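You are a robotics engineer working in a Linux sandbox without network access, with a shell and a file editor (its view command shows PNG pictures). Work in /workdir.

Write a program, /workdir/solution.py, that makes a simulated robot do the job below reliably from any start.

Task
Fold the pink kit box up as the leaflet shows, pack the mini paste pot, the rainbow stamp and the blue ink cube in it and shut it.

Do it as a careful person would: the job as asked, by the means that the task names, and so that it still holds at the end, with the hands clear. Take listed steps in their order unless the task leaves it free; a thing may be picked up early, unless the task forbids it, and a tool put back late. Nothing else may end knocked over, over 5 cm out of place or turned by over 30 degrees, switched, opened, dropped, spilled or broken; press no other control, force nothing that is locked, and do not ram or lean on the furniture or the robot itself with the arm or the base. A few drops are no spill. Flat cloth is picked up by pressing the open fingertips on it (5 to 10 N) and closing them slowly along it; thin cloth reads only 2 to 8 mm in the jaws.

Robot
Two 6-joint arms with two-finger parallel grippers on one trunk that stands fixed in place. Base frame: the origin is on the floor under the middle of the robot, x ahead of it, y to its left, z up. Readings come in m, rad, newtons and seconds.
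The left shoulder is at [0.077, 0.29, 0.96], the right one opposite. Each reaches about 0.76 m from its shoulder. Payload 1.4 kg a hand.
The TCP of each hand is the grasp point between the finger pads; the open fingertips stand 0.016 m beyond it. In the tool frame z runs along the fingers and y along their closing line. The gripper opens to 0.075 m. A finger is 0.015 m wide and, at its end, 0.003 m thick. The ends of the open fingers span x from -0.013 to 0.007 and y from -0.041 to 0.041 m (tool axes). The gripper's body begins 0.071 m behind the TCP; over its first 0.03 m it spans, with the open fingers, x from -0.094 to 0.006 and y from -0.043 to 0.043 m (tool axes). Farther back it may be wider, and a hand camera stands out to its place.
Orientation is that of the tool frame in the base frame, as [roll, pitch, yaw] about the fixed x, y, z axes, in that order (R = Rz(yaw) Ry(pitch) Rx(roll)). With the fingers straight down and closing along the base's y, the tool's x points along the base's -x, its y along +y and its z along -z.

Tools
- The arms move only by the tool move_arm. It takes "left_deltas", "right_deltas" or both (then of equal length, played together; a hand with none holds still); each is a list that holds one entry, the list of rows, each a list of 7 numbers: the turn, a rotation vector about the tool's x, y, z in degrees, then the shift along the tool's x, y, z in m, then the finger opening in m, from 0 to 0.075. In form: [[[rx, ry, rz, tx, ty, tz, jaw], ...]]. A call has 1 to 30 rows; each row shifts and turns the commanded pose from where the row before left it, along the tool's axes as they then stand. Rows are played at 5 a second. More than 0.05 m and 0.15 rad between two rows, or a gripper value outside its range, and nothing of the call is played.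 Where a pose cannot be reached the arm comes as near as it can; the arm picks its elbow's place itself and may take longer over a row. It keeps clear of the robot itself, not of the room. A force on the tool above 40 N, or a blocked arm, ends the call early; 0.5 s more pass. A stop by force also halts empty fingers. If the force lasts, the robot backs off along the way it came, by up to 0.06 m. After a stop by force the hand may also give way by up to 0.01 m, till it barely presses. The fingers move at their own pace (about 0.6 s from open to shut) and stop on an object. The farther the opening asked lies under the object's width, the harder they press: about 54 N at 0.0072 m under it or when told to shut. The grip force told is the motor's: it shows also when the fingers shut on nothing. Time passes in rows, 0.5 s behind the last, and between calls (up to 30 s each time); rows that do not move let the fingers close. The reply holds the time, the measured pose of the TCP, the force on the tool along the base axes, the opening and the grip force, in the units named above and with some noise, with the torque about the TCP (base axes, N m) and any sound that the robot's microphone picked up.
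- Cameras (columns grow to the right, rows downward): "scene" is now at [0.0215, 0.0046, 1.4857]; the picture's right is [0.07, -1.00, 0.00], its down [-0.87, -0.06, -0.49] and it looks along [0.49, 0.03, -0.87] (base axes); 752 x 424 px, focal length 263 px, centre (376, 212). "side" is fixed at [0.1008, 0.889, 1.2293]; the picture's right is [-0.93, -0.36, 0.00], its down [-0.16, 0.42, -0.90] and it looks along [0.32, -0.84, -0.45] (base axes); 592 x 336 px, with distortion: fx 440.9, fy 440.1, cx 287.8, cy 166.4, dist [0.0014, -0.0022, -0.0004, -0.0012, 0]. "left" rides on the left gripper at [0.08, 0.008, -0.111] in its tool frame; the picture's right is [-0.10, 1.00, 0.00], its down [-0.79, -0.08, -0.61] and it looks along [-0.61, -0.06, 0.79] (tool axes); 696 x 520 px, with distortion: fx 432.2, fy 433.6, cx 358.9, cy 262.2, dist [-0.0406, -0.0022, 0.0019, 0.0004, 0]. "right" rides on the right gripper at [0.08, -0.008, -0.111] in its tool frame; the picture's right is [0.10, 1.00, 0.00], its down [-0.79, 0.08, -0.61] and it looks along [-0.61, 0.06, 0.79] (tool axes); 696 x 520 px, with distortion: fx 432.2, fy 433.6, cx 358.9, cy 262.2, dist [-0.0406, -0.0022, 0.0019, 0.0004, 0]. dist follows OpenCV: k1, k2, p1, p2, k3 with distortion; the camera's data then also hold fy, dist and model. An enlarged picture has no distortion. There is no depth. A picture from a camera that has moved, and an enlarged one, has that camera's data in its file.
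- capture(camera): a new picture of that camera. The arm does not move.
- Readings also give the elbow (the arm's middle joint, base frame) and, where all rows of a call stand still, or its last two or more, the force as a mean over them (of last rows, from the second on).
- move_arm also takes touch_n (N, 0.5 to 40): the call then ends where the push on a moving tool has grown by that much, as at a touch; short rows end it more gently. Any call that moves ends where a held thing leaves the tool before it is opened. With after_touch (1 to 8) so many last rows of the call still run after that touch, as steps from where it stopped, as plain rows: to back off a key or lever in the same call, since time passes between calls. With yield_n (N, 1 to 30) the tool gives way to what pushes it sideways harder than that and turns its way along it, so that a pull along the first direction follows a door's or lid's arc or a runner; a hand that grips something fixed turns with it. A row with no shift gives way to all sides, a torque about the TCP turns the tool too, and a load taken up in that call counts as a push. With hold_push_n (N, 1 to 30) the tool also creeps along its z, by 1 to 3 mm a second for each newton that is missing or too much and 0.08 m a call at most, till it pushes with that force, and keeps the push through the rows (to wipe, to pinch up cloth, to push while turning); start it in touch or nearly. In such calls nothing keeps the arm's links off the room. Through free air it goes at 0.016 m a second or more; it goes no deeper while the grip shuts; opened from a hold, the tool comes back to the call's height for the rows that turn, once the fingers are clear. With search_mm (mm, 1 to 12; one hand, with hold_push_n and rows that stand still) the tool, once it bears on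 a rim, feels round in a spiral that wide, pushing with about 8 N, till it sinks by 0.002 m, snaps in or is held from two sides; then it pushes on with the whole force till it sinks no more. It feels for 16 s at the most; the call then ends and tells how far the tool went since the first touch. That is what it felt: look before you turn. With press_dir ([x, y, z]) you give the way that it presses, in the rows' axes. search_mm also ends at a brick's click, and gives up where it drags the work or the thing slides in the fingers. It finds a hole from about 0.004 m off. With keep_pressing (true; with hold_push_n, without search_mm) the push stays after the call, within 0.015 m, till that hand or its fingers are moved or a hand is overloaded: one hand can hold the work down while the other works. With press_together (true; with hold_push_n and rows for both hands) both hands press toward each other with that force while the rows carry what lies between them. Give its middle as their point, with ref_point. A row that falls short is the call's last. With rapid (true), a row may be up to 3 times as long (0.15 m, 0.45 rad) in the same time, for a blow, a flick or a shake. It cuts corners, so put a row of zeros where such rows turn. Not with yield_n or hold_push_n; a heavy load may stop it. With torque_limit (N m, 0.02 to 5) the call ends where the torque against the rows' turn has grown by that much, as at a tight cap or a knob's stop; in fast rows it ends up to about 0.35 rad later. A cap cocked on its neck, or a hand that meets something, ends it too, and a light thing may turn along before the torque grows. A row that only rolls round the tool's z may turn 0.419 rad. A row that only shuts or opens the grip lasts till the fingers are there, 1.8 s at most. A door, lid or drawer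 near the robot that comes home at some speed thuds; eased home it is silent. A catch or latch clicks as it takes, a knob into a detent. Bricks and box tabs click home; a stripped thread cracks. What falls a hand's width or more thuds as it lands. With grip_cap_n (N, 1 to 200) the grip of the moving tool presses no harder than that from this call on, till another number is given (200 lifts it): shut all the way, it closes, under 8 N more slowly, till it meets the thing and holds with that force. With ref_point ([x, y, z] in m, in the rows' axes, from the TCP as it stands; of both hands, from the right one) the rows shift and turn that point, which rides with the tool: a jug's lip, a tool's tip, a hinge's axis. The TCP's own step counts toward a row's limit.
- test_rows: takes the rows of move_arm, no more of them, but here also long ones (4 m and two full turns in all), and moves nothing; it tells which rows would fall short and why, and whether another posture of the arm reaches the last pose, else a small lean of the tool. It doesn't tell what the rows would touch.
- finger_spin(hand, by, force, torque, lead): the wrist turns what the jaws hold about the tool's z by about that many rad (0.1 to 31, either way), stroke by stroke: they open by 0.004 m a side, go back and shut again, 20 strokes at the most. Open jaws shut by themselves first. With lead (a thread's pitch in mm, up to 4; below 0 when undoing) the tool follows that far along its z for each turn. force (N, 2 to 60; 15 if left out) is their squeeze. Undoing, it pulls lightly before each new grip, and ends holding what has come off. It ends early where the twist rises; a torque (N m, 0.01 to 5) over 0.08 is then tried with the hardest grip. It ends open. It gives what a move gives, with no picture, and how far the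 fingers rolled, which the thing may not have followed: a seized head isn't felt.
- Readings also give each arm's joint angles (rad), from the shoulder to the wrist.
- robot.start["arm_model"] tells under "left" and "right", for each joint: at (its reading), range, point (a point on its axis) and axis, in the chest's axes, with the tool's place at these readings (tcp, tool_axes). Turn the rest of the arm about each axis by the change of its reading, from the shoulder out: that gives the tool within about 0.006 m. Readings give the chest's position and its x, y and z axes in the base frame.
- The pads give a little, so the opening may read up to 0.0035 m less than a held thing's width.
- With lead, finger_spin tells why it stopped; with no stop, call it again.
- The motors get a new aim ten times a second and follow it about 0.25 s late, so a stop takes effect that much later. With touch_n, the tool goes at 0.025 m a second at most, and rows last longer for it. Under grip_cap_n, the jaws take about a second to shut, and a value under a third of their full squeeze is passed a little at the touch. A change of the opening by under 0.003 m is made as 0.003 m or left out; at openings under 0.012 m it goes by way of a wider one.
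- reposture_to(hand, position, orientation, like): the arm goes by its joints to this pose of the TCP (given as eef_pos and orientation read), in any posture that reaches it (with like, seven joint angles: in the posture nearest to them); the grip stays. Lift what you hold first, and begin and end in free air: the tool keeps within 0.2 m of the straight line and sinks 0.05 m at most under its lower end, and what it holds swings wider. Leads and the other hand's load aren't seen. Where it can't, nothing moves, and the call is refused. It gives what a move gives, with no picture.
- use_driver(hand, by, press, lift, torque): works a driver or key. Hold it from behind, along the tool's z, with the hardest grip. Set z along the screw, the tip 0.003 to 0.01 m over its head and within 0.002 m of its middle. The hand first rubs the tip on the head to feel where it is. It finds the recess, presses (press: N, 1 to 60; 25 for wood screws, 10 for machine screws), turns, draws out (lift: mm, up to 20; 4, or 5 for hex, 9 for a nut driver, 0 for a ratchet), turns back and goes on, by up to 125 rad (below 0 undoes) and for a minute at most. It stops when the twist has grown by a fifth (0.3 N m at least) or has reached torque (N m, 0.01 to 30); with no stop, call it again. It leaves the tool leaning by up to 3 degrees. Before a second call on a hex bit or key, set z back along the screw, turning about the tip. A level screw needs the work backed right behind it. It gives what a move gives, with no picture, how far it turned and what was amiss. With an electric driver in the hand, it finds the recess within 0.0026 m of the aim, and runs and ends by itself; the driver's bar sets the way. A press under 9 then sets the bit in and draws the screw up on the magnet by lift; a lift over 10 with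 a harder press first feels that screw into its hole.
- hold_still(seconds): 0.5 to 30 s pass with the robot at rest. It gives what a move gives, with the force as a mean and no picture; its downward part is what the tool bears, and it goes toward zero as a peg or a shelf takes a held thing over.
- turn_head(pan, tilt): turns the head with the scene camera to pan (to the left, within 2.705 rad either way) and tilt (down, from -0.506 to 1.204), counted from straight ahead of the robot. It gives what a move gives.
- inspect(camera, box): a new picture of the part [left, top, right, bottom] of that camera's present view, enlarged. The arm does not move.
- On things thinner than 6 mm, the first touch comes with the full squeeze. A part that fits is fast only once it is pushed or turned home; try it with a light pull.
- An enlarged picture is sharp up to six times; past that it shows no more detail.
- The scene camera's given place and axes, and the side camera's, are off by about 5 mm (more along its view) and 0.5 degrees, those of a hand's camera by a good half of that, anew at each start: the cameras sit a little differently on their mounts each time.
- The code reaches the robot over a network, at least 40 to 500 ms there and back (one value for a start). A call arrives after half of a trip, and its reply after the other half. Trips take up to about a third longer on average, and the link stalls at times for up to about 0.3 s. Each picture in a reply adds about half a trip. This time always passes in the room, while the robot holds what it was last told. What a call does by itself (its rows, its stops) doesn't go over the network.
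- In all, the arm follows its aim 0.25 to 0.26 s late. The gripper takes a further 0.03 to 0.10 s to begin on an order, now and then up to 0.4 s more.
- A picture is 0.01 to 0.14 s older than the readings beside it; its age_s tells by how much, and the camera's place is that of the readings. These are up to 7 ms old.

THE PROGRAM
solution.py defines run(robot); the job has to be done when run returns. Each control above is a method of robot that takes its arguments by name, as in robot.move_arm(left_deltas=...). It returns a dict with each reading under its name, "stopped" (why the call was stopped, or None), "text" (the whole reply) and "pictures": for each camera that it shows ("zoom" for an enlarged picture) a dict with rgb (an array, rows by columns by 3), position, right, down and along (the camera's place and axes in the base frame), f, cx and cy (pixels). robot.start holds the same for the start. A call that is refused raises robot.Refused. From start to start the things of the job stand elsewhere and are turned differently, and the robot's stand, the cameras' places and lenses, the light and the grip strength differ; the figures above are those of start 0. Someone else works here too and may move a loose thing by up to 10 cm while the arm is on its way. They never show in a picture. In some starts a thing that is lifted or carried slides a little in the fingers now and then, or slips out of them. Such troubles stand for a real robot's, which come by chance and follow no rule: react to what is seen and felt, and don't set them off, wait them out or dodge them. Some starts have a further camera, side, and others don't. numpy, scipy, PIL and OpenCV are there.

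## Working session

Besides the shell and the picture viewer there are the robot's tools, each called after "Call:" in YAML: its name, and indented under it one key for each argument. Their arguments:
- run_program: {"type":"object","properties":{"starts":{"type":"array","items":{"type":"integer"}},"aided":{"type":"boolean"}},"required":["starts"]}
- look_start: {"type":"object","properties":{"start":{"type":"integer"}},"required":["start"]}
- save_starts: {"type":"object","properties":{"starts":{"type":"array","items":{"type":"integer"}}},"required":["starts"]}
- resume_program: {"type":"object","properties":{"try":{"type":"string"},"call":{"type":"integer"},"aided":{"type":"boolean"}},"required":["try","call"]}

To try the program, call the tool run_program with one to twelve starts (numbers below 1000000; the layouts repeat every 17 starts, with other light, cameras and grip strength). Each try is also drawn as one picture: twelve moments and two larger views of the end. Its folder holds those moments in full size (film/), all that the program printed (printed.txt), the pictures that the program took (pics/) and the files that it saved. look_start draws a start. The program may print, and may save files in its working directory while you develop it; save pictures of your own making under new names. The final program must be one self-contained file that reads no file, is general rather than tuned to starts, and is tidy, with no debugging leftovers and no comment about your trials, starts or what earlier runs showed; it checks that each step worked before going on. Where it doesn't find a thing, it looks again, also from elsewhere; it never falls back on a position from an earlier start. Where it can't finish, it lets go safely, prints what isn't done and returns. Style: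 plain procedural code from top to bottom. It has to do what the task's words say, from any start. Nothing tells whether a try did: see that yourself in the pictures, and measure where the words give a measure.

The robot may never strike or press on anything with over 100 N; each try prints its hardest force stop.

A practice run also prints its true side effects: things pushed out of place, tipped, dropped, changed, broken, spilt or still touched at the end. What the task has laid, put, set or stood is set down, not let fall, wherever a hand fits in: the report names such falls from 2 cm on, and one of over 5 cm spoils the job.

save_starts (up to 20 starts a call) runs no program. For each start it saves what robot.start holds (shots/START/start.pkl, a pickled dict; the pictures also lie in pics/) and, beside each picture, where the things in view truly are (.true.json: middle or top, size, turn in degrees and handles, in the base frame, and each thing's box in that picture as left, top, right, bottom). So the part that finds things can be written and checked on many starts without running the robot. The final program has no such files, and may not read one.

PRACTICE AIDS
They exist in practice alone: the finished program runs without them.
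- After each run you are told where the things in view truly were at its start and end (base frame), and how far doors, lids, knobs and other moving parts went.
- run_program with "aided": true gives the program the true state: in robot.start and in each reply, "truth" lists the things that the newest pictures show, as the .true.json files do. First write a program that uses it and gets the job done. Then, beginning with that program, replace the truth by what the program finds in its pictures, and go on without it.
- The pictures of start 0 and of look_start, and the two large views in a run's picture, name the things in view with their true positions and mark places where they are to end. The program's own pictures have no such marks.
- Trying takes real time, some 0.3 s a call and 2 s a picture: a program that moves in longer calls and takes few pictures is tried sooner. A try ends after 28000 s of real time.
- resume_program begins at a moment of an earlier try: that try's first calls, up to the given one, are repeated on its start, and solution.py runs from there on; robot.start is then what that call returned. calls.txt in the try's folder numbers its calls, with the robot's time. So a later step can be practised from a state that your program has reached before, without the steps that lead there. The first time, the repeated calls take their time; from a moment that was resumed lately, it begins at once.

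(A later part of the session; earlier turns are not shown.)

```bash
cd /workdir && cat dev/job1.py dev/job2.py
```

```text
# ---- the sides --------------------------------------------------------------------------
def overhang(y):
    """How far the blank's near edge stands out over the board's rim."""
    return -BOARD[0] - tf(inv(S['board']) @ S['B'], np.stack([0 * y - 0.1332, y, 0 * y], -1))[..., 0]
def slide_blank(way):
    """Draw the blank toward the robot by its far edge."""
    B = S['B']; y, lean, out = grid(np.arange(-0.08, 0.095, 0.015), np.arange(0, 50, 6), [0.005, 0.008, 0.012]); jaw = 0.05
    R = B[:3, :3] @ turns(Y, -lean) @ DOWN; at = [0.004, 0, 0.016]; P = lambda x, z, aside=0: tf(B, np.c_[x + 0 * y, y + aside, z + 0 * y])
    G = np.stack([poses(R, P(0.1332 + out, 0.035), at), poses(R, P(0.1332 + out, 0), at), poses(R, P(0.1352 - way, 0), at)], 1)
    inside = np.minimum(on_board(P(0.1332 + out, 0, -jaw / 2)), on_board(P(0.1332 + out, 0, jaw / 2)))
    cost = lean / 30 + 15 * np.abs(y - 0.04) + 150 * (0.012 - out) + np.where(inside < 0.002, np.inf, 0)
    (i, score), h = min([(best(h, G, jaw, cost, cloud(PANELS), rival=[]), h) for h in H], key=lambda plan: plan[0][1])
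    if score == np.inf: raise Trouble('no hand reaches the far edge of the blank')
    G = G[i]; note('slide', h, way, y[i], lean[i], out[i]); rest(other(h)); travel(h, G[0], jaw); G = look_again('floor', h, 0.006) @ G; B = S['B']
    line(**{h: moved(G[1], 0.005 * Z)}); settle(h); line(**{h: [G[1]] * 3}, push={h: -4 * Z}); push = B[:3, :3] @ [-3, 0, -4]; goal = G[2]
    for _ in range(3):
        line(**{h: goal}, step=0.004, push={h: push}); short = (tf(here(h), at) - tf(G[2], at)) @ B[:3, 0]
        if short < 0.004: break
        goal = moved(goal, -min(short, 0.012) * B[:3, 0])
    line(**{h: [moved(here(h), 0.004 * Z)] * 2}); line(**{h: moved(aim(h), 0.04 * Z)}, step=0.02); S['B'] = moved(B, -way * B[:3, 0])
LIFT_JAW = 0.04
def lift_plan():
    """How the inner face of the right hand's outer finger can raise the near side by its overhanging edge: score, poses, lean, and the left hand's poses."""
    B = S['B']; y, lean, slant, flip = grid(np.arange(-0.06, 0.061, 0.02), [11, 16, 21], np.arange(-36, 37, 12), [0, 180])
    R = B[:3, :3] @ turns(Y, -lean) @ turns(X, slant) @ turns(Z, 90 + flip) @ DOWN; at = np.c_[0 * y + 0.001, -np.sign(R[:, :, 1] @ B[:3, 0]) * LIFT_JAW / 2, 0 * y + 0.0095]
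    t = np.radians((90 - lean)[:, None] * np.linspace(0, 1, 13)); x = -0.081 - 0.0525 * np.c_[np.full((len(y), 2), 1.15), np.cos(t)]; z = np.c_[0 * y + 0.04, 0 * y, 0.0525 * np.sin(t)] + 0.0005
    G = poses(R[:, None], tf(B, np.stack([x, y[:, None] + 0 * x, z], -1)), at[:, None])
    cost = (21 - lean) / 15 + np.abs(slant) / 30 + 10 * np.abs(y) + np.where(overhang(y) < 0.009, np.inf, 60 * np.maximum(0, 0.015 - overhang(y)))
    score, _, i, P = with_pin(['right'], G[:, [0, 1, 8, 14]], LIFT_JAW, cost, cloud(PANELS)); note('lift', score)
    return score, G[i], lean[i], P
def lift_near_side(G, lean, P):
    """The left hand holds the floor down; the right one presses on the near side's edge, lifts it by friction and takes it."""
    h = 'right'; travel(h, G[0], LIFT_JAW); travel('left', P[0], 0); G = look_again('floor', h, 0.006) @ G; B = S['B']; pin('left', P[1], 18)
    line(right=moved(G[1], 0.008 * Z)); settle(h); line(right=G[1], step=0.003)
    t = np.radians(np.linspace(0, 90 - lean, 13)); inward = np.minimum(7.5, 4.5 * np.tan(np.maximum(0, np.radians(68 - lean) - t))); round_ = np.minimum(2.8, 10 * t)
    F = np.c_[inward * np.cos(t) + round_ * np.sin(t), 0 * t, round_ * np.cos(t) - inward * np.sin(t)] @ B[:3, :3].T
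    line(right=G[2], step=0.002, push={h: F[0] / 3}); press(h, F[0], 3); line(right=list(G[3:]), step=0.02, push={h: F[1:]}); rep(h, 'up')
    S['ang']['left side'] = 90 - lean; deep = backed(G[-1], -0.02); line(right=deep, step=0.004, push={h: F[-1] / 2 + 2 * deep[:3, 2]}); rep(h, 'deep')
    across = np.sign(G[0, :3, 1] @ B[:3, 0]) * G[0, :3, 1]
    line(right=moved(deep, across * (0.001 - LIFT_JAW / 2)), step=0.0041, jaws={h: [0.032, 0.024, 0.016, 0, 0]}, push={h: F[-1] / 2})
    grip(h, 0, 200); took(h, 'left side'); rep(h, 'shut'); unpin('left'); rest('left')
def capture_motions(name, gain):
    """Motions in which open jaws come over a side's edge, steeper than it by `gain` degrees, and bend it up as they shut."""
    grips, along, slant = pinches(name, np.arange(-0.06, 0.061, 0.015), [0.04], np.arange(-50, 51, 10)); end = S['ang'][name] + gain
    edge = np.r_[np.array(PANELS[name][2]) * 0.1332, CARD / 2]; jaws = np.linspace(0.027 * np.tan(np.radians(gain)), 0, 6)
    E = tf(S['B'] @ fold(name, end - np.degrees(np.arctan(jaws / 0.027))), edge); F = S['B'] @ fold(name, end); G = moved((F @ grips)[:, None], E - E[-1] + F[:3, 2] * jaws[:, None] / 2)
    return np.concatenate([backed(G[:, :1], 0.045), G], 1), grips, np.abs(slant) / 35 + 10 * np.abs(along), jaws
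def capture_plan(name, hands, gains, states):
    """The best way to take a side and bring it through the states: score, hand, gain, poses and openings."""
    found = (np.inf,); near = [cloud([name, 'floor'])] * 3 + [cloud([name], *s) for s in states]; F = panel_path(name, states)
    for gain in gains:
        G, grips, cost, jaws = capture_motions(name, gain); P = np.concatenate([G[:, [0, 1, -1]], F @ grips[:, None]], 1); cost = cost + gain / 12
        for h in hands:
            if gain / 12 > found[0]: break
            i, score = best(h, P, np.r_[[jaws[0] + 0.016] * 2, np.full(1 + len(F), 0.004)], cost, near, 0.002, None if len(hands) == 1 else [], 30)
            if score < found[0]: found = (score, h, gain, G[i], jaws)
    return found
def capture(name, h, gain, G, jaws):
    travel(h, G[0], np.clip(jaws[0] + 0.016, 0.03, 0.075)); G = look_again(name, h, 0.01) @ G
    line(**{h: backed(G[1], 0.03)}); settle(h, 0.0015); line(**{h: G[1]}, step=0.006); settle(h, 0.002); rep(h, 'over')
    if gain > 5: line(**{h: list(G[1:])}, step=1, jaws={h: np.where(jaws < 0.012, 0, jaws)})
    grip(h, 0, 200); S['ang'][name] += gain; took(h, name); rep(h, 'captured')
def tip_blank():
    """The right hand presses the overhanging edge down, so that the blank tips up and the left one can take the far side."""
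    B = S['B']; out = overhang(np.array([-0.08, 0.08])).max(); deg = np.degrees(np.arcsin(0.008 / max(out, 0.012))) - 2; pivot = -BOARD[0] * X
    up = S['board'] @ poses(turns(Y, -deg), pivot, pivot) @ inv(S['board']) @ B; R, lean = stances(25); skip = ['left side', 'left front ear', 'left back ear']
    y, k = grid(np.arange(-0.07, 0.071, 0.02), range(len(R))); k = k.astype(int); P = np.c_[0 * y - 0.1285, y, 0 * y + CARD]
    G = poses(R[k, None], np.stack([tf(B, P) + 0.04 * Z, tf(B, P), tf(up, P), tf(B, P) + 0.03 * Z, tf(B, P) + [0.02, -0.15, 0.06]], 1) + 0.0035 * Z, BALL)
    G = G[choose('tip the blank up', 'right', G, 0, lean[k] / 20 + 200 * (out - overhang(y)) + 8 * np.abs(y + 0.03), [cloud(skip)] * 2 + [cloud(skip, up)] * 3)]
    travel('right', G[0], 0); look_again('floor', 'right', 0.004); line(right=moved(G[1], 0.006 * Z)); settle('right')
    line(right=[G[1], G[2]], step=0.002, push={'right': -3 * Z}); press('right', -6 * Z, 3); S['B'] = up; rep('right', 'tipped'); look('left')
    score, *plan = capture_plan('right side', ['left'], range(36, 69, 4), [state(ang={'right side': 75})]); note('capture', score, *plan[:2])
    if score == np.inf: raise Trouble('the left hand finds no way to take the far side')
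    capture('right side', *plan); press('right'); line(right=list(G[3:])); rest('right')
    follow([s for s in [state(B, {'right side': deg}) for deg in range(76, 130, 8)] if can_follow('left', [s])][:1] or [state()])
def first_side():
    """Slide the blank over the board's rim or, once it is there, get hold of one side: the near one by its edge, or else the far one by tipping it up."""
    score, *plan = lift_plan(); B = S['B']; way = 0.016 - overhang(np.array(-0.04))
    if score < 7: return lift_near_side(*plan)
    S['B'] = moved(B, -way * S['board'][:3, 0]); hopeless = way < 0.004 or lift_plan()[0] > 6; S['B'] = B
    if hopeless: way = 0.018 - overhang(np.array([-0.08, 0.08])).max()
    if hopeless and way < 0.003: tip_blank()
    else: slide_blank(way)
def footprint(boxes, names=PANELS):
    return np.vstack([tf(B, DOTS[n]) for B in boxes for n in names])[::2, :2]
def placement():
    """Where the box is best folded: before the robot, on the board, and clear of what stands about."""
    x, y, yaw = grid(np.arange(0.35, 0.46, 0.01), np.arange(-0.04, 0.2, 0.01), np.arange(18, 37, 3)); B = poses(turns(Z, yaw), np.c_[x, y, 0 * x + S['board'][2, 3]])
    inside = on_board(tf(B, [[0.081, 0.02, 0], [-0.081, 0.02, 0], [0, -0.0845, 0], [0, 0.0845, 0]])).min(1)
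    u, v, _ = tf(inv(S['board']) @ B, [[0.1222, 0.276, 0], [0.0615, 0.3422, 0], [0.1332, -0.14, 0], [0.1332, 0.14, 0], [-0.0615, 0.3422, 0]]).T
    P = tf(inv(B), [M[:3, 3] for M in S['things'].values()]); crowded = (cdist(P.reshape(-1, 3)[:, :2], footprint([np.eye(4)])).min(1) < 0.041).reshape(len(B), -1).sum(1)
    cost = 0.5 * crowded + ((x - 0.385) / 0.025) ** 2 + ((y - 0.05) / 0.04) ** 2 + ((yaw - 24) / 6) ** 2 + np.where((inside < 0.012) | (u.max(0) > 0.19) | (v.max(0) > 0.42), np.inf, 0)
    return B[cost.argmin()]
def carry(wall, B):
    """Take the box by a wall and set it down at B."""
    way = lambda: [state(C, {wall: max(S['ang'][wall], 75)}) for C in (moved(S['B'], 0.008 * Z), moved(B, 0.008 * Z), B)]
    for h in list(S['held']):
        if not can_follow(h, way()): bend(h, wall); rest(h); look(*H)
    h = hold(wall, way()); follow(way()); rep(h, 'placed')
def bend(h, name):
    """Turn the held side as far as the arm allows, bring it back to where it will stay, and let go."""
    for deg in range(144, 85, -6):
        if can_follow(h, [state(ang={name: a}) for a in (80, (80 + deg) / 2, deg)]): break
    note('bend', deg); follow([state(ang={name: deg})], {h: -5 * Z}); rep(h, 'bent'); dwell(8 if deg > 130 else 2)
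    follow([state(ang={name: max(62, 0.56 * deg)})], {h: -2 * Z}); let_go(h); S['ang'][name] = 0.56 * deg
def fold_side(name):
    """Take a side and turn it as far past upright as an arm can."""
    for end in (140, 125, 110):
        score, *plan = capture_plan(name, H, range(0, 49, 6), [state(ang={name: a}) for a in (90, (90 + end) / 2, end)])
        if score < 10: break
    else: raise Trouble('no hand finds a way to fold the ' + name)
    note('side', name, end, score, *plan[:2]); rest(other(plan[0])); capture(name, *plan); bend(plan[0], name); rest(plan[0])
def raised(name, deg, wall=None):
    """The state in which a panel lies where it is and the rest of the box is turned up about its crease; a held side stays upright."""
    ang = {**S['ang'], name: deg}; B = panel(name) @ inv(frames(np.eye(4), ang)[name])
    if wall: ang[wall] = 75 - 0.8 * deg
    return moved(B, max(0, S['board'][2, 3] - tf(B, DOTS['floor'])[:, 2].min()) * Z), ang
def prefold(name, wall):
    """Give the flat side its first bend: one hand holds it down while the other lifts the rest of the box by the other side."""
    way = lambda most: [raised(name, a, wall) for a in np.linspace(S['ang'][name], most, 7)]
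    def plan(hands, grips, cost):
        for most in (68, 60, 52, 44):
            G, near = hold_motions(wall, way(most)[2::2], grips); score, h, i, P = with_pin(hands, G, 0.012, cost, near, way(most)[2::2], name)
            if score < 7: break
        return score + (68 - most) / 6, h, G[i, 1], P, most
    (h, (_, held)), = S['held'].items(); score, _, G, P, most = plan([h], held[None], np.zeros(1))
    if score > 8: bend(h, wall); rest(h); look(*H); score, h, G, P, most = plan(H, *wall_grips(wall))
    if score == np.inf: raise Trouble('the hands find no way to lift the ' + name)
    g = other(h); kept = 0.52 * most; note('prefold', name, h, wall, score, most); rest(g); was = S['B']
    if h not in S['held']: grasp(h, wall, G)
    travel(g, P[0], 0); look_again(name, g); states = way(most); took(h, wall); unsure(name.replace('side', 'lid wing'))
    pin(g, moved(P[1], (S['B'] @ inv(was) @ P[1] - P[1])[:3, 3] * [1, 1, 0])); follow(states); rep(h, 'raised'); dwell(2)
    follow([s for s in states[-2::-1] if s[1][name] > kept] + [raised(name, kept, wall)]); unpin(g); rest(g)
    follow([(B, {**ang, name: kept}) for B, ang in states[::-1] if ang[name] < kept]); rep(h, 'down')
def cleared(way):
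    """Whether nothing stands in the way of the box, through these poses and later as a tray; else one thing is set aside."""
    zone = np.vstack([footprint([between(A, B, t) for A, B in zip(way, way[1:]) for t in np.linspace(0, 1, 4)], below('back wall') + ['floor'] if S['locked'] else PANELS),
                      footprint([tray_at(5), tray_at(25)], below('back wall') + ['floor'])])
    for name in SIZES:
        if in_way(name, zone) and not (S['locked'] and packed(name)): set_aside(name, zone); return False
    return True
def start_sides():
    """Get hold of one side, carry the blank to its place by it, and give the other side its first bend."""
    flat, up = sorted(SIDES, key=S['ang'].get); place = S['place'] = placement(); down = S['ang'][up] < 25
    if not cleared([S['B'], moved(S['B'], -down * max(0, 0.02 - overhang(np.array(-0.04))) * S['board'][:3, 0]), place]): return
    if down: first_side()
    elif S['ang'][up] < 58: return fold_side(up)
    if down and not S['held']: return
    flat, up = sorted(SIDES, key=S['ang'].get); carry(up, place); prefold(flat, up)
    for h in list(S['held']): bend(h, up)
# ---- the ears ---------------------------------------------------------------------------------
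def sweep_motions(ear, end):
    """Motions in which shut fingers come down beside an ear of an upright side and push it round to `end`, low down so that the side stays put."""
    at, out, axis = crease(ear); deg = np.linspace(S['ang'][ear], end, 10); states = [state(ang={ear: a}) for a in deg]; F = panel_path(ear, states); n = F[:, :3, 2]; upward = axis * np.sign(F[0, 2, :3] @ axis)
    R, lean = stances(43, 8); r, k = grid([0.033, 0.041], range(len(R))); k = k.astype(int); R, lean = R[k, None], lean[k]
    face = np.swapaxes(tf(F, at + r[:, None] * out), 0, 1); rise = F[:, :3, :3] @ upward; face += rise * ((S['B'][2, 3] + 0.016 - face[..., 2]) / rise[:, 2])[..., None]
    x, y, z = (np.einsum('nsi,si->ns', R[..., i] + 0 * n, n) for i in range(3))
    shank = np.maximum(0.005 * x, -0.04 * x) + 0.009 * np.abs(y) - 0.034 * z; ball = face - np.maximum(0.005, shank)[..., None] * n; start = ball[:, :1] - 0.012 * n[0]
    G = poses(R, np.concatenate([start - 0.065 * R[..., 2], start, ball], 1), BALL); high = np.maximum(0, shank - 0.002)
    cost = lean / 40 + 50 * (0.041 - r) + 30 * high.max(1) + 200 * high[:, -2:].mean(1)
    return G, cost, n * np.minimum(1.2, (deg - deg[0]) / 25)[:, None], states
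def fold_ear(ear, end):
    """Push an ear well past its place and keep it there a while, as the other hand holds the box by its floor or its front wall."""
    G, cost, push, states = sweep_motions(ear, end); some = [0, 1, 5, 8, 11]; P = None; near = [cloud()] * 2 + [cloud([ear], *states[j - 2]) for j in some[2:]]
    if S['held']: h = 'left'; i, score = best(h, G[:, some], 0, cost, near, 0.002)
    else: score, h, i, P = with_pin(H, G[:, some], 0, cost, near, states[-1:], backing=PANELS[ear][0])
    if score == np.inf: raise Trouble('the hands find no way to fold the ' + ear)
    g = other(h); note('sweep', ear, h, score, cost[i]); was = S['B']
    if P is not None: rest(g)
    travel(h, G[i, 0], 0)
    if P is not None: travel(g, P[0], 0)
    look_again(PANELS[ear][0], h); G, _, push, states = sweep_motions(ear, end); G = G[i]; unsure(PANELS[ear][0])
    if P is not None: pin(g, moved(P[1], (S['B'] @ inv(was) @ P[1] - P[1])[:3, 3] * [1, 1, 0]))
    line(**{h: G[1]}); settle(h, 0.0015); line(**{h: list(G[2:])}, step=1, push={h: push}); rep(h, 'end'); bear(h, push[-1], unit(push[-1])); rep(h, 'borne'); dwell(5)
    back = [j for j in range(8, -1, -1) if states[j + 1][1][ear] > 0.56 * end - 8]
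    line(**{h: list(G[2:][back])}, step=1, push={h: push[back] * np.linspace(0.7, 0, len(back))[:, None]})
    S['ang'][ear] = 0.56 * end; line(**{h: backed(aim(h), 0.06)}, step=0.015)
    if P is not None: unpin(g)
    rest(h)
def refold(ear):
    hold('front wall', [state()], ['right']); follow([state()], {'right': -8 * Z}); fold_ear(ear, 166); follow([state()])
# ---- the loose things --------------------------------------------------------------------
def thing_grips(name):
    """Grips from above in a thing's own frame, how far askew each may be set on, their cost, the width between the fingers and the opening."""
    turn, lean, askew = grid(np.arange(0, 360, 15 if name == POT else 90), np.r_[-53, -50, np.arange(-48, 49, 6), 50, 53], [0] if name == POT else [-20, -10, 0, 10, 20])
    width = np.where(turn % 180, *SIZES[name][:2]); height = 0.013 + max(0, S['board'][2, 3] - S['things'][name][2, 3]); R = turns(Z, turn) @ turns(Y, lean) @ DOWN
    G = poses(R, height * Z - 0.012 * R[:, :, 2] * [1, 1, 0] * (np.abs(lean)[:, None] > 45), [-0.001, 0, 0.008])
    return G, poses(turns(Z, askew), 0 * G[:, :3, 3]), np.abs(lean) / 20 + np.abs(askew) / 12 + 50 * (width - 0.035), width, width + 0.024 + 0.0004 * np.abs(askew)
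def shift_plan(name, spots, cost):
    """The best way to pick a thing up and set it on one of the spots: score, hand, poses for both ends, width and opening, and its new place."""
    grips, askew, price, width, jaw = thing_grips(name); near = cloud([name]); G = level(S['things'][name], 0.012 * Z) @ askew @ grips; found = (np.inf,)
    G = np.stack([moved(backed(G, 0.02), 0.07 * Z), backed(G, 0.045), G], 1)
    for h in H:
        ok = np.flatnonzero(room(h, G).min(1) > 0.07); ok = ok[np.argsort(price[ok])[:80]]; scores = price[ok] + np.array([best(h, G[i:i + 1], jaw[i], 0, near, 0.002, [])[1] for i in ok])
        for first, i in sorted(zip(scores, ok))[:14]:
            if first >= found[0]: break
            P = spots @ grips[i]; P = np.stack([moved(P, 0.085 * Z), P], 1); j, score = best(h, P, width[i] + 0.014, cost, near, 0.004, [], 20)
            if first + score < found[0]: found = (first + score, h, G[i], P[j], width[i], min(0.075, jaw[i]), spots[j])
    return found
def check_grip(h, name, least, most=1):
    if not least < gap(h) < most: S['missing'].add(name); raise Trouble('the %s is not in the grip' % name)
def set_down(h, above, G):
    width = gap(h); line(**{h: moved(G, 0.008 * Z)}, step=0.015); settle(h, 0.002); line(**{h: moved(G, -0.002 * Z)}, step=0.004); rep(h, 'put')
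    grip(h, width + 0.014, 200); line(**{h: above}, step=0.015)
def shift_thing(name, spots, cost, worst=np.inf):
    """Pick a thing up and set it on one of the spots; says whether there was a good enough way to."""
    for _ in range(4):
        score, *plan = shift_plan(name, spots, cost); was = S['things'][name]
        if score >= worst: return False
        h, G, P, width, jaw, spot = plan; note('move', name, h, score, np.degrees(np.arccos(-G[2, 2, 2])), spot[:2, 3].round(2))
        rest(other(h)); travel(h, G[1], jaw); look_again(name, h, 1); G = level(S['things'][name], 0.012 * Z) @ inv(level(was, 0.012 * Z)) @ G
        if (np.array(apart(was, S['things'][name])) < [0.008, 15]).all(): break
    else: raise Trouble('the %s does not stay where it was seen' % name)
    line(**{h: backed(G[2], 0.028)}); settle(h, 0.0015); line(**{h: G[2]}, step=0.007); settle(h, 0.002); grip(h, 0, 15); rep(h, 'grip'); check_grip(h, name, width - 0.007, width + 0.012)
    line(**{h: G[0]}, step=0.015); check_grip(h, name, 0.012); was = S['things'].pop(name); arrived = attempt(travel, h, P[0]); S['things'][name] = spot if arrived else was; check_grip(h, name, 0.012)
    if arrived: set_down(h, *P)
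    else: travel(h, G[0]); set_down(h, G[0], G[2])
    return True
def in_way(name, zone):
    return cdist([S['things'][name][:2, 3]], zone).min() < 0.04
def others(name):
    return [M[:2, 3] for n, M in S['things'].items() if n != name]
def set_aside(name, zone):
    """Move a thing to a handy place on the board, away from the points `zone`."""
    spots = resting(*grid(np.arange(-0.135, 0.136, 0.015), np.arange(-0.375, 0.1, 0.015), np.arange(0, 360, 30))); P = spots[:, :2, 3]
    free, away = cdist(P, zone).min(1), cdist(P, others(name)).min(1); k = (free > 0.05) & (away > 0.06); far = cdist(P, [S['arm'][h]['point'][0, :2] for h in H]).min(1)
    if not shift_thing(name, spots[k], 25 * np.maximum(0, [0.09 - free, 0.09 - away, far - 0.42]).sum(0)[k]): raise Trouble('no hand finds a way to move the ' + name)
def packed(name):
    return name not in S['missing'] and np.abs(tf(inv(S['B']), S['things'][name][:3, 3]))[:2].max() < 0.07
def pack(name):
    x, y, yaw = grid([-0.033, 0.033], [-0.028, 0.036], np.arange(0, 360, 15)); spots = S['B'] @ poses(turns(Z, yaw), np.c_[x, y, 0 * x + CARD])
    k = cdist(spots[:, :2, 3], others(name)).min(1) > 0.052
    if not shift_thing(name, spots[k], np.abs((yaw[k] + 45) % 90 - 45) / 60, 4.5): set_aside(name, cloud(SIZES)[:-1, :2])
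def find_missing():
    """Go over the board with the hand cameras until all things have been seen."""
    for u, v in ((-0.09, -0.24), (-0.09, -0.35), (0.09, -0.35), (0.09, -0.24), (0, -0.08), (0, 0.1), (0, 0.3)):
        h = 'right' if v < 0 else 'left'
        if S['missing']: rest(other(h)); view(h, tf(S['board'], [u, v, 0]))
    if S['missing']: raise Trouble('the %s is nowhere to be seen' % ' and the '.join(S['missing']))
```

```bash
cd /workdir && cat dev/job3.py dev/job4.py dev/job5.py dev/dbg.py
```

```text
# ---- the front wall -----------------------------------------------------------------------
def on_face(name, ang, r):
    """The point of a panel's outer face that lies r from the middle of its crease, in the box's frame."""
    at, out, _ = crease(name)
    return tf(frames(np.eye(4), {**S['ang'], **ang})[name], at + r * out - CARD / 2 * Z)
def leaning(point, lean):
    """A tool that stands on a point and leans toward the box's front, with its fingers shutting across the front wall."""
    return poses(turns(X, lean) @ DOWN, point)
def variants(P):
    """The motion P shifted along the wall, slanted and turned about, with the cost of each."""
    along, slant, flip = grid([-0.04, -0.02, 0, 0.02], np.arange(-30, 31, 10), [0, 180])
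    G = moved(np.array(P) @ poses(turns(Y, slant) @ turns(Z, flip), np.zeros((len(flip), 3)), [0.001, 0, 0.015])[:, None], along[:, None, None] * X)
    return S['B'] @ G, 15 * np.abs(along) + np.abs(slant) / 20
def rolled(a, b):
    """The angles of the front wall's three panels when it stands at a and the inner wall is turned against it by b."""
    top = min(0.85 * b, 97)
    return {'front wall': a, 'wall top': top, 'inner wall': b - top}
def front_angles():
    return S['ang']['front wall'], S['ang']['wall top'] + S['ang']['inner wall']
def roll_motions():
    """Shut fingers push the front wall up and roll the inner wall over it."""
    a, b = front_angles(); steps = [(t, b) for t in np.linspace(a, 72, 4)] + [(90, t) for t in np.linspace(b, 150, 9)]
    P = [leaning(on_face('inner wall', rolled(a, b), 0.02), np.interp(b, [20, 150], [55, 12])) for a, b in steps]; P = [moved(P[0], [0, -0.045, 0.04]), moved(P[0], [0, -0.045, -0.003])] + P
    b = np.radians([0, 0] + [b for _, b in steps]); push = np.c_[0 * b, np.cos(b), -np.sin(b)] * np.interp(range(len(b)), [2, 3, 6, 8], [0, 1.2, 1.2, 8])[:, None]
    return *variants(P), push @ S['B'][:3, :3].T
def squeeze_motions(a):
    """One finger pushes the front wall up; the other then draws the inner wall down against it."""
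    P = [leaning(on_face('front wall', rolled(t, 0), 0.03), np.interp(t, [a, 90], [max(38, 92 - a), 38])) @ poses(np.eye(3), 0.035 * Y) for t in np.linspace(a, 90, 4)]; jaws = [0.07] * 6
    P = [backed(moved(P[0], -0.008 * Y), 0.06), moved(P[0], -0.008 * Y)] + P
    for b, r, low in ((80, 0.033, 0.03), (95, 0.033, 0.028), (110, 0.033, 0.026), (125, 0.034, 0.024), (140, 0.034, 0.022), (155, 0.035, 0.02), (168, 0.035, 0.018)):
        inner, outer = on_face('inner wall', rolled(90, b), r), on_face('front wall', rolled(90, b), low); span = inner - outer
        P.append(leaning((inner + outer) / 2, np.degrees(np.arctan2(span[2], span[1])))); jaws.append(np.linalg.norm(span))
    return *variants(P), np.array(jaws)
def roll_front():
    """The left hand braces the near side; the right one rolls the inner wall over, squeezes it shut and seats its tabs."""
    h = 'right'; wall = 'left side'; a, b = front_angles(); fresh = b < 70; Q, cost, jaws = squeeze_motions(50 if fresh else min(a, 88)); rival = []
    if fresh:
        G, price, push = roll_motions(); some = [0, 1, 2, 6, 9, 12, 14]; G = G[choose('roll the inner wall', h, G[:, some], 0, price, [cloud()] + [cloud(FRONT)] * 6, 0.002, [])]
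        cost = cost + np.abs(postures(h, Q[:, -1]) - postures(h, G[-1]))[:, 5]; rival = [swept(h, G[some], 0)]
    i = choose('squeeze the front wall', h, Q, jaws, cost, cloud(FRONT), 0.002, []); rival = np.vstack(rival + [swept(h, Q[i, ::2], jaws[::2])])
    grips, cost = wall_grips(wall); P, near = hold_motions(wall, [state(ang={wall: 89.5})], grips)
    j = choose('brace', 'left', P, 0.012, cost + 30 * np.maximum(0, 0.03 - grips[:, 1, 3]), near, 0.002, rival)
    rest(h); was = S['B']; grasp('left', wall, P[j, 1]); follow([state()], {'left': -12 * Z})
    if fresh: roll(h, inv(was) @ G, push @ was[:3, :3])
    else: brace()
    squeeze(h, i); seat(h); let_go('left')
def brace():
    follow([state(ang={'left side': 89.5})], {'left': -12 * Z}); rep('left', 'braced')
def roll(h, G, push):
    """Roll the inner wall over by the motion G, with these pushes (both in the box's frame)."""
    travel(h, S['B'] @ G[0], 0); look_again('floor', h, 0.008); G, push = S['B'] @ G, push @ S['B'][:3, :3].T
    line(right=G[1]); settle(h, 0.002); line(right=list(G[2:6]), step=1, push={h: push[2:6]}); rep(h, 'up'); brace()
    for k in range(6, len(G), 3): line(right=list(G[k:k + 3]), step=1, turn=20, push={h: push[k:k + 3]})
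    bear(h, push[-1], unit(push[-1])); rep(h, 'borne'); dwell(2)
    line(right=list(G[-2:-6:-1]), step=1, turn=20, push={h: push[-2:-6:-1] * [[0.6], [0.4], [0.2], [0]]}); line(right=moved(G[-5], 0.05 * Z), step=0.015); rep(h, 'off')
    S['ang'].update({**rolled(50, 85), 'right side': max(84, S['ang']['right side'])})
def squeeze(h, i):
    """Straddle the rolled front wall, push it upright and draw the inner wall down against it."""
    plan = lambda: squeeze_motions(min(S['ang']['front wall'], 88)); Q, _, jaws = plan(); travel(h, Q[i, 0], jaws[0]); look_again('floor', h, 0.008)
    if front_angles()[1] < 60: raise Trouble('the inner wall has not rolled over')
    Q = plan()[0][i]; line(right=Q[1]); settle(h, 0.002); rep(h, 'at'); inward = S['B'][:3, 1]
    line(right=list(Q[2:6]), step=1, turn=20, push={h: np.outer([0, 2, 3, 4], inward)}); rep(h, 'up')
    for k in range(6, len(Q)): line(right=Q[k], step=0.006, jaws={h: jaws[k]}, push={h: 3 * inward - np.interp(k, [6, 9, 12], [1, 4, 1]) * Z})
    rep(h, 'squeezed'); S['ang'].update(dict.fromkeys(FRONT + SIDES, 90)); unsure(*FRONT, *SIDES); mark('squeezed')
def seat(h):
    """Squeeze the doubled wall shut and draw its inner half down with a light grip; if the tabs do not click, press on its top."""
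    S['heard'] = ''; grip(h, 0, 200); dwell(1); rep(h, 'shut'); took(h, 'front wall'); press(h)
    grip(h, 0, 12); dwell(1); press(h, -12 * Z, 3); A = aim(h); press(h, -22 * Z, 3); dwell(1); rep(h, 'down')
    press(h, rows=3); grip(h, 0.02, 200); rep(h, 'open'); del S['held'][h]
    top = poses(A[:3, :3], tf(A, TIP) + (S['B'][2, 3] + 0.054 - tf(A, TIP)[2]) * Z + 0.001 * S['B'][:3, 1], TIP); line(right=moved(top, 0.012 * Z), step=0.015)
    for force in (18, 28):
        if 'click' in S['heard']: break
        grip(h, 0); settle(h, 0.001); line(right=top, step=0.004); press(h, -force * Z, 4); dwell(1); rep(h, 'pressed'); press(h, rows=3); line(right=moved(top, 0.012 * Z))
    line(right=moved(top, 0.04 * Z), step=0.015); S['locked'] = 'click' in S['heard']
def raise_front():
    """Give the flat front wall its first bend by tipping the box onto it, then roll it."""
    if S['ang']['front wall'] < 15:
        way = lambda: [raised('front wall', a) for a in np.linspace(S['ang']['front wall'], 48, 7)]
        h = hold('left side', way()[3::3], H, -0.03); states = way(); follow(states, {h: -4 * Z}); rep(h, 'raised'); dwell(2)
        follow([(B, {**ang, 'front wall': max(24, ang['front wall'])}) for B, ang in states[-2::-1]]); rep(h, 'down'); hands_off(); look(*H)
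    roll_front()
# ---- the lid ---------------------------------------------------------------------------------
def tray_at(yaw, pitch=0):
    """The tray's pose while the lid is worked on: on the board before the robot, or tipped onto its front edge."""
    p = np.array([0.38, 0.03, 0]); p += S['board'][:3, 0] * max(0, -0.095 - tf(inv(S['board']), p)[0]); B = poses(turns(Z, yaw) @ turns(X, pitch), p)
    return moved(B, (S['board'][2, 3] + 0.003 * (pitch > 0) - tf(B, DOTS['floor'] - CARD / 2 * Z)[:, 2].min()) * Z)
# the pinch (along the crease, from it, slant, which way round); the way and the end (tray's yaw, back wall, lid, the panel itself); seconds to wait
TWISTS = {'right lid wing': ((-0.062, 0.038, 90, 1), [(25, 87, 0, 20), (25, 65, 15, 90), (28, 47, 28, 166)], (27, 28, 12, 93), 8),
          'left lid wing': ((0.059, 0.039, -78, 0), [(25, 48, 14, 75), (25, 53, 14, 166)], (25, 26, 8, 93), 8),
          'flap': ((0.007, 0.029, 30, 1), [(15, 30, 8, 70), (5, 25, 8, 115)], (5, 22, 8, 60), 2)}
def twist(name):
    """The right hand tips the tray so that the left one can pinch a wing or the flap, and turn it well past its place."""
    (along, depth, slant, flip), way, kept, seconds = TWISTS[name]; now = dict(S['ang']); pinch = pinches(name, [along], [depth], [slant])[0][flip]
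    at = lambda yaw, back, lid, deg: state(tray_at(yaw), {'back wall': back, 'lid': lid, name: deg})
    way = [at(*w) for w in way if w[3] > now[name] or w[3] == 20]; pitch = np.clip((15 if now[name] > 60 else 29) + 0.3 * (22 - now['back wall']), 10, 35)
    lift = lambda: [state(B) for B in (moved(S['B'], 0.004 * Z), moved(tray_at(25), 0.004 * Z), tray_at(25, pitch))]
    hold('front wall', lift() + way[-1:], ['right']); rest('left'); follow(lift()); unsure('back wall', 'lid'); look('left'); rep('right', 'shown')
    grasp('left', name, panel(name) @ pinch, 0.04); unsure('flap')
    if now[name] > 60: way = way[-1:]
    elif now['back wall'] < 10: way = [at(25, 35, 0, S['ang'][name])] + way
    follow(way); rep('left', 'turned'); dwell(seconds); follow([at(*kept)]); del S['held']['left']; grip('left', 0.02); line(left=backed(aim('left'), 0.045))
    S['ang'].update({'back wall': 22, 'lid': 7})
def poke_motions(states, depth):
    """Motions in which shut fingers, at a steady lean, stay against the lid's outer face `depth` from its crease; their cost, and the way they push."""
    at, out, axis = crease('lid'); F = panel_path('lid', states); n = F[:, :3, 2]; R, lean = stances(61); s, k = grid([-0.02, 0, 0.02], range(len(R))); k = k.astype(int); R, lean = R[k], lean[k]
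    P = tf(F, (at + depth[:, None] * out + s[:, None, None] * axis)[:, :, None])[:, :, 0]; facing = R[:, :, 2] @ n.T; off = 0.0043 + 0.03 * np.maximum(0, 0.3 - facing)
    cost = lean / 60 + 8 * np.abs(s) + 3 * np.maximum(0, 0.7 - facing[:, -1]) + 6 * np.maximum(0, -0.1 - facing[:, 0]) + 2 * np.abs(R[:, :, 0] @ S['B'][:3, 1])
    return poses(R[:, None], P - off[..., None] * n, BALL), cost, n
def tuck_motions():
    """Motions in which the side of a shut finger takes the flap's tip round without slipping, and then stands on the front wall."""
    states = [state(ang={'flap': t}) for t in np.linspace(S['ang']['flap'], 106, 6)]; tip = tf(panel_path('flap', states), [0, 0.3422, CARD / 2]); B = S['B']
    lean, slant, flip = grid([14, 20], [-20, -10, 0, 10, 20], [0, 180]); R = B[:3, :3] @ turns(X, lean) @ turns(Y, slant) @ turns(Z, flip) @ DOWN
    G = poses(R[:, None], tip[None], np.c_[0 * lean + 0.001, 0.0045 * np.sign(R[:, :, 1] @ B[:3, 1]), 0 * lean + 0.003][:, None]); end = poses(R, tf(B, [0, -0.0765, 0.0605]), BALL)
    G = np.concatenate([moved(G[:, :1], 0.02 * Z - 0.025 * B[:3, 1]), moved(G[:, :1], -0.012 * B[:3, 1]), G, end[:, None]], 1)
    return G, np.abs(slant) / 20 + lean / 40, [cloud()] * 2 + [cloud(['flap'], *s) for s in states + states[-1:]]
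def shut_lid():
    """The left fingertip brings the lid up and over, the right one guides the flap in, and the left one presses the lid home."""
    at = lambda back, lid: state(ang={'back wall': back, 'lid': lid}); b, l = S['ang']['back wall'], S['ang']['lid']; was = S['B']
    states = [at(b + (90 - b) * t, l + (24 - l) * t) for t in np.linspace(0, 1, 7)] + [at(90, t) for t in (30, 36, 42, 48, 55, 62, 67, 72, 76, 80, 85, 90)]
    G, cost, n = poke_motions(states, np.interp(range(len(states)), [6, 12], [0.142, 0.115])); some = [0, 3, 6, 10, 12, 18]; start = backed(moved(G[:, :1], -0.012 * n[0]), 0.05)
    i = choose('shut the lid', 'left', np.concatenate([start, G[:, some]], 1), 0, cost, [cloud()] + [cloud(['lid'], *states[j]) for j in some], 0.001, []); G, start = G[i], start[i, 0]
    grips, cost = wall_grips('front wall'); P, near = hold_motions('front wall', states[6:7], grips)
    P = P[choose('hold the tray', 'right', P, 0.012, cost, near, 0.002, swept('left', G[some[:3]], 0)), 1]
    grasp('right', 'front wall', P); follow([state()], {'right': -10 * Z}); travel('left', start, 0); look_again('lid', 'left'); D = S['B'] @ inv(was); G = D @ G
    line(left=backed(D @ start, -0.05))
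    for a, b in ((0, 4), (4, 7)): line(left=list(G[a:b]), step=0.012, push={'left': n[b - 1]})
    S['ang'].update({'back wall': 90, 'lid': 24}); rep('left', 'rise'); let_go('right'); rest('right')
    for a, b, push in ((7, 9, 1.5), (9, 11, 1.5), (11, 13, 0.8)):
        line(left=list(G[a:b]), step=0.008, push={'left': push * n[b]}); rep('left', 'fall')
        if np.linalg.norm(miss('left')) > 0.012: raise Trouble('the lid jams')
    S['ang']['lid'] = 62; was = S['B']; look('right'); Q, cost, near = tuck_motions(); i = choose('tuck the flap in', 'right', Q, 0, cost, near, 0.001)
    travel('right', Q[i, 0], 0); look_again('flap', 'right'); Q = tuck_motions()[0][i]; G = S['B'] @ inv(was) @ G; y = S['B'][:3, 1]; line(right=Q[1]); settle('right', 0.0015)
    for k, push in ((2, 0.5), (4, 1.5), (6, 2.5)): line(right=list(Q[k:k + 2]), step=0.004, push={'right': push * y}); rep('right', 'flap')
    line(left=list(G[13:15]), right=[between(Q[7], Q[8], 0.5), Q[8]], step=0.004, push={'right': 2.5 * y, 'left': -2 * Z}); rep('right', 'end'); bear('right', 2.5 * y, y)
    line(left=list(G[15:17]), step=0.003, push={'left': -4 * Z}); rep('left', 'in'); line(right=moved(aim('right'), 0.01 * Z - 0.03 * y), step=0.005)
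    line(left=list(G[17:]), step=0.003, push={'left': -5 * Z}); press('left', -12 * Z, 3); rep('left', 'pressed'); dwell(3)
    press('left'); line(left=moved(G[-1], 0.05 * Z), step=0.005); S['ang'].update({'lid': 92, 'flap': 88})
# ---- the job ---------------------------------------------------------------------------------
def find_blank():
    """Bring the hands out of the way, and find the flat blank and the board with the scene camera."""
    S['B'] = poses(np.eye(3), np.array([0.4, 0.1, 0.74])); S['board'] = moved(S['B'], 0.2 * X); S['ang'] = dict(FLAT); S['scene fix'] = np.eye(4)
    for h in H: swing(h, [posture(h, REST[h])], 0.075)
    for turn, most in ((0, 180), (180, 40), (0, 180)):
        S['scene'] = call('capture', camera='scene')['pictures']['scene']; v = prepare('scene', S['scene'], camera_pose(S['scene']))
        S['board'] = S['B'] = search_box([v], S['B'] @ poses(turns(Z, turn), 0.15 * Y * (turn > 0)), 0.3, most)
        v = scene_view(tf(S['B'], np.c_[tuple(grid([-0.2, 0.2], [-0.4, 0.42], [0]))])); given = v['M']; S['B'] = slide_to_fit([v], S['B'], FLAT, 0.008)
        if fit_camera(v, 0.02, 0.03, (8, 4, 2, 2)) is not None: break
    else: raise Trouble('the flat blank is not to be seen')
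    lift = given[:3, 3] - v['M'][:3, 3]; v['M'] = moved(v['M'], lift); S['board'] = S['B'] = moved(S['B'], lift); S['scene fix'] = v['M'] @ inv(given)
    find_board([v])
def lookouts(h, n):
    """Widely different postures, well above the board, from which a hand's camera sees the blank."""
    rng = np.random.default_rng(0); G, way = view_poses(h, S['B'][:3, 3], rng.uniform(0.23, 0.32, (len(stances(49)[0]), 1)))
    G = moved(G, rng.uniform(-1, 1, (len(G), 3)) * [0.04, 0.07, 0]); Q = postures(h, G); Q = Q[(way[:, 2] < -0.72) & (room(h, G) > 0.1) & (G[:, 2, 3] > S['B'][2, 3] + 0.09)]
    Q = Q[clearance(h, Q, 0.075, cloud(), rival_of(h)) > 0.04]; weight = [2, 2, 2, 1.5, 1.5, 1]; picked = [cdist(Q * weight, [Q.mean(0) * weight]).argmin()]
    while len(picked) < n: picked.append(cdist(Q * weight, Q[picked] * weight).min(1).argmax())
    return fk(S['arm'][h], Q[picked[:1] + sorted(picked[1:], key=lambda i: Q[i, 5])])
def calibrate():
    """Learn how the arms truly stand, by looking at the blank with each hand's camera; a hand starts anew if the blank was moved meanwhile."""
    seen = {h: [] for h in H}; first = S['scene fix']; views = []
    for h in H:
        for _ in range(3):
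            seen[h], own, a = [], [], S['arm'][h]
            for G in [REST[h], *lookouts(h, 10)]:
                try: travel(h, G, 0.075)
                except Trouble: continue
                v = hand_view(h); v['M'] = S['B'] @ inv(slide_to_fit([v], S['B'], FLAT, 0.032)) @ v['M']; weights = fit_camera(v, 0.07, 0.03, (24, 16, 8, 4, 2, 2))
                if weights is None: note('no fit'); continue
                v['M'] = inv(S['scene fix']) @ v['M']; seen[h].append((a['read'], a['give'], v['M'], weights)); own.append(v); misfit = fit_arms(seen, first); note('cal', h, misfit)
            rest(h); was = S['B']; look()
            if len(own) > 5 and apart(was, S['B'])[0] < 0.003: break
            a['error'] = np.zeros(18); take(S['r']); a['aim'] = a['q']
        else: raise Trouble('the %s camera does not see the blank' % h)
        views += own
    share = find_board([{**v, 'M': S['scene fix'] @ v['M']} for v in views]); note('board', share)
    if share < 0.3: raise Trouble('the board is not to be seen')
    look(*H)
def release(h):
    a = S['arm'][h]
    if h in S['held']: return let_go(h)
    if a['push'].any(): press(h)
    if hand_gap(aim(h), a['jaw'], cloud()) < 0.012: grip(h, min(0.075, gap(h) + 0.02 * (gap(h) > 0.0005)), 200); leave(h)
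def hands_off():
    """Ease off, set the box down, let go and bring both hands to rest."""
    for h in sorted(H, key=lambda h: h in S['held']): attempt(release, h)
    for h in sorted(H, key=lambda h: -aim(h)[2, 3]):
        if not attempt(rest, h): attempt(leave, h); attempt(rest, h)
def astray():
    """Whether the box has got far from where it is worked on; if so, it is brought back."""
    place, wall = (tray_at(np.clip(np.degrees(rv(S['B'])[2]), 5, 25)), 'front wall') if S['locked'] else (S['place'], max(SIDES, key=S['ang'].get))
    if S['held'] or S['ang']['back wall'] > 80 or (np.array(apart(S['B'], place)) < [0.04 + 0.04 * S['locked'], 12]).all(): return False
    if cleared([S['B'], place]): carry(wall, place)
    return True
def ensure(what, done, step, *arguments, tries=4):
    """Do a step until it is seen to be done; between the steps on the tray, the right hand goes on holding it."""
    def go():
        if S['missing']: find_missing()
        elif step is start_sides or not astray(): step(*arguments)
    for _ in range(tries):
        if done(): return mark(what)
        note('==', what)
        if not attempt(go): unsure(*HINGES); hands_off()
        elif step in (refold, twist) and arguments != ('flap',) and attempt(rest, 'left'): pass
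        else: hands_off()
        if not attempt(look, *H): hands_off(); look(*H)
    if not done(): raise Trouble('could not ' + what)
    mark(what)
def do_job():
    ang = lambda name: S['ang'][name]; S.setdefault('place', S['B'])
    ensure('start the sides', lambda: min(ang(n) for n in SIDES) > 20, start_sides, tries=12)
    if ang('front wall') < 15:
        if ang('right front ear') < 20:
            for name in SIDES: ensure('fold the ' + name, lambda: ang(name) > 75, fold_side, name)
        for name in ('right front ear', 'right back ear', 'left front ear', 'left back ear'): ensure('fold the ' + name, lambda: ang(name) > 70, fold_ear, name, 145)
    ensure('roll the front wall', lambda: S['locked'], raise_front)
    if ang('flap') < 30:
        for name in ('right back ear', 'left back ear'): ensure('refold the ' + name, lambda: ang(name) > 87, refold, name)
        for name, least in (('right lid wing', 90), ('left lid wing', 90), ('flap', 52)): ensure('fold the ' + name, lambda: ang(name) > least, twist, name)
    for name in SIZES: ensure('pack the ' + name, lambda: packed(name), pack, name, tries=6)
    ensure('shut the lid', lambda: ang('lid') > 86 and ang('back wall') > 82 and ang('flap') > 75, shut_lid, tries=2)
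import sys, time, pickle, copy, traceback; sys.path.insert(0, "/workdir/dev")
np.set_printoptions(precision=4, suppress=True, linewidth=200)
short = lambda n: ''.join(w[0] for w in n.split()) if n != 'flap' else 'flap'
def note(*a):
    if S.get('verbose', 1): print(*[round(float(x), 3) if isinstance(x, (float, np.floating)) else x for x in a])
def logcall(control, reply):
    S['calls'] = S.get('calls', 0) + 1
    if control in ('capture', 'inspect'):
        S.setdefault('pics', []).append(dict(next(iter(reply['pictures'].values())))); S.setdefault('truths', []).extend(reply.get('truth') or [])
    for l in reply['text'].split('\n'):
        if 'heard' in l: print('HEARD', S['calls'], l)
    if reply['stopped']: print('STOP', S['calls'], reply['stopped'])
def from_truth(t):
    t = {a['name'].replace('pink kit box ', '').replace('lid flap', 'flap'): a for a in t}; ang = {n: t[n]['now'] for n in PANELS if n in t and 'now' in t[n]}; out = {}
    if 'pink kit box' in t:
        b = t['pink kit box']; B0 = poses(turns(Z, b['yaw']), np.array(b['centre']) - 0.001 * Z); flat = b['tilt'] == 0 and b['centre'][2] < 0.7395
        if flat: B0[2, 3] = 0.738
        ns = [n for n in PANELS if n in t and 'pivot' in t[n]]; mk = lambda x: B0 @ nudge(x * [1 - flat, 1 - flat, 1, 1, 1, 1 - flat])
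        def res(x):
            F = frames(mk(x), {**S['ang'], **ang}); out = list(tf(mk(x), [0, 0, CARD / 2]) - b['centre'])
            for n in ns:
                d = tf(inv(F[PANELS[n][0]]), t[n]['pivot']) - np.r_[PANELS[n][1], CARD / 2]; c = np.cross(np.r_[PANELS[n][2], 0], Z)
                out += list(d - c * (d @ c) * ('ear' in n or 'wing' in n))
            return np.r_[out, x * 1e-3]
        out['B'] = mk(least_squares(res, np.zeros(6)).x)
    if 'black project board' in t: b = t['black project board']; out['board'] = poses(turns(Z, b['yaw'] + 90), np.r_[b['centre'][:2], 0.738])
    for n in SIZES:
        if n in t: out[n] = poses(turns(Z, t[n]['yaw']), np.array(t[n]['centre']) - SIZES[n][2] / 2 * Z)
    return ang, {k: S.get('gauge', np.eye(4)) @ M for k, M in out.items()}
def errors(ang, M, prior, seen=SIZES):
    out = []; bad = []; tot = lambda A, n: A[n] + A.get('wall top', S['ang']['wall top']) * (n == 'inner wall')
    if 'B' in M:
        D = inv(M['B']) @ S['B']; d, r = apart(M['B'], S['B']); p = apart(M['B'], prior['B']); out.append('B %.0f/%.1f>%.0f/%.1f' % (1e3 * p[0], p[1], 1e3 * d, r))
        if d > 0.004 or r > 3: bad.append('B'); out.append('%s%s' % ((D[:3, 3] * 1e3).round().astype(int).tolist(), np.degrees(rv(D)).round().astype(int).tolist()))
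    for n in ang:
        e = abs(tot(S['ang'], n) - tot(ang, n))
        if n != 'wall top' and e > 3: out.append('%s %.0f>%.0f(%.0f)' % (short(n), tot(prior['ang'], n), tot(S['ang'], n), tot(ang, n))); bad += [n] * bool(e > 7)
    for n in SIZES:
        if n in M:
            c = [0, 0, SIZES[n][2] / 2]; d = np.linalg.norm(tf(S['things'][n], c) - tf(M[n], c)) if n in S['things'] else 1
            if d > 0.004: out.append('%s %.0f%s' % (n.split()[-1], 1e3 * d, '' if n in seen else '?')); bad += [n] * bool(d > 0.008 and n in seen)
    return ' '.join(out), bad
def snapshot():
    s = {k: v for k, v in S.items() if k not in ('robot', 'pics', 'truths', 'scene', 'r')}; s['r'] = {k: v for k, v in S['r'].items() if k not in ('pictures', 'truth')}
    if 'scene' in S: s['scene'] = {**S['scene'], 'rgb': S['scene']['rgb'].shape}
    return copy.deepcopy(s)
def restore(s, robot=None):
    S.clear(); S.update(copy.deepcopy(s), robot=robot); S['scene']['rgb'] = np.zeros(S['scene']['rgb'], np.uint8)
real_look = look
def look(*hands):
    if S.get('fake'): return list(SIZES)
    prior = snapshot(); S['pics'] = []; S['truths'] = []; seen = real_look(*hands); who = [t.name for t in traceback.extract_stack()][-4:-1]
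    ang, M = from_truth(S['truths'])
    if 'gauge' not in S and 'B' in M: M = {k: S['B'] @ inv(M['B']) @ v for k, v in M.items()}
    text, bad = errors(ang, M, prior, seen); print('LOOK', S['calls'], ''.join(h[0] for h in hands), 'H' * len(S['held']), text, 'BAD' * bool(bad))
    if S.get('dump'):
        for p in S['pics']: p['png'] = cv2.imencode('.png', p.pop('rgb'))[1]
        pickle.dump(dict(pics=S['pics'], prior=prior, ang=ang, M=M, hands=hands, who=who), open('/workdir/data/%s_%04d.pkl' % (S['dump'], S['calls']), 'wb'))
    if S.get('crutch'):
        for n in bad:
            if n == 'B': S['B'] = M[n]
            elif n in SIZES: S['things'][n] = M[n]
            else: S['ang'].update({k: ang[k] for k in ([n, 'wall top'] if n == 'inner wall' else [n]) if k in ang})
    return seen
def mark(what):
    if S.get('fake') or S.get('marked') == S['calls']: return
    S['marked'] = S['calls']; print('OK', what, S['calls'], ' '.join('%s=%.0f' % (short(n), a) for n, a in S['ang'].items() if abs(a) > 2), '%.0fs' % (time.time() - S.get('t0', 0)))
    pickle.dump(snapshot(), open('/workdir/state/%s_%d.pkl' % (S.get('dump'), S['calls']), 'wb'))
def load(robot, name):
    restore(pickle.load(open('/workdir/state/%s.pkl' % name, 'rb')), robot); S['t0'] = time.time(); S.setdefault('locked', False); S.setdefault('seen', dict(S['ang']))
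def resume(robot, name, tag, **kw):
    load(robot, name); s = name.split('_')[0].lstrip('abcdefghijklmnopqrstuvwxyz'); S.update(dump=tag + s, **kw); sys.stdout = open('/workdir/data/log_%s%s.txt' % (tag, s), 'w', buffering=1)
def angles(*cameras):
    S['truths'] = []
    for c in cameras or ['scene']: call('capture', camera=c)
    ang, M = from_truth(S['truths']); S['pics'] = []; d, r = apart(M['B'], S['B']) if 'B' in M else (0, 0)
    return ' '.join('%s=%.0f' % (short(n), a) for n, a in ang.items() if abs(a) > 2 and short(n) in S.get('show', short(n)).split()) + ' B %.0f/%.0f' % (1e3 * d, r)
def rep(h, tag=''):
    if not S.get('fake'): print(' ', tag, S['calls'], *(miss(h) * 1e3).round(0).astype(int), 'g%.1f' % (1e3 * gap(h)), angles() if tag in S.get('reps', []) else '')
def which(robot):
    import shots
    p = np.array([a for a in robot.start['truth'] if a['name'] == 'pink kit box'][0]['centre'])
    return int(np.argmin([np.linalg.norm(p - shots.truth(s)['pink kit box']['centre']) for s in range(17)]))
class Fake:
    def __init__(self, s):
        import shots; self.start = shots.start(s)
def fake(s):
    global send, settle, dwell, check_grip
    import shots
    def send(cmds, **kw):
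        for h, c in cmds.items():
            a = S['arm'][h]; a['cmd'], a['jaw'] = c[-1]; a['q'] = a['aim']; S['r'][h + '_finger_gap'] = max(0.002, a['jaw'])
        S['rows'] = S.get('rows', 0) + len(c)
    settle = check_grip = lambda *a, **k: None; dwell = lambda s: S.update(heard='click')
    if isinstance(s, str): load(None, s)
    else:
        S.clear(); setup(Fake(s)); S['ang'] = dict(FLAT); M = from_truth(shots.truth(s).values())[1]; S.update(B=M['B'], board=M['board'], missing=set())
        S['things'] = {n: resting(*tf(inv(S['board']), M[n][:3, 3])[:2, None], np.degrees(rv(inv(S['board']) @ M[n])[2:]))[0] for n in SIZES}
    S['fake'] = 1
def guard(f, *a):
    try: f(*a)
    except Trouble as e: print('TROUBLE', e, [t.name for t in traceback.extract_tb(e.__traceback__)][1:]); mark('trouble')
    except Exception: traceback.print_exc(file=sys.stdout)
def begin(robot, tag, **kw):
    setup(robot); s = which(robot); sys.stdout = open('/workdir/data/log_%s%d.txt' % (tag, s), 'w', buffering=1); S.update(calls=0, dump='%s%d' % (tag, s), t0=time.time(), **kw)
    find_blank(); calibrate(); S['truths'] = []; scene_view(cloud()[:-1]); M = from_truth(robot.start['truth'] + S['truths'])[1]; S['gauge'] = S['B'] @ inv(M['B']); D = inv(S['gauge'] @ M['board']) @ S['board']
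    print('gauge', (1e3 * (S['B'] - M['B'])[:3, 3]).round(1), 'board', (1e3 * D[:3, 3]).round(1), np.degrees(rv(D)[2]).round(2), *[np.degrees(a['error'][:6]).round(1) for a in S['arm'].values()]); mark('calibrated')
```

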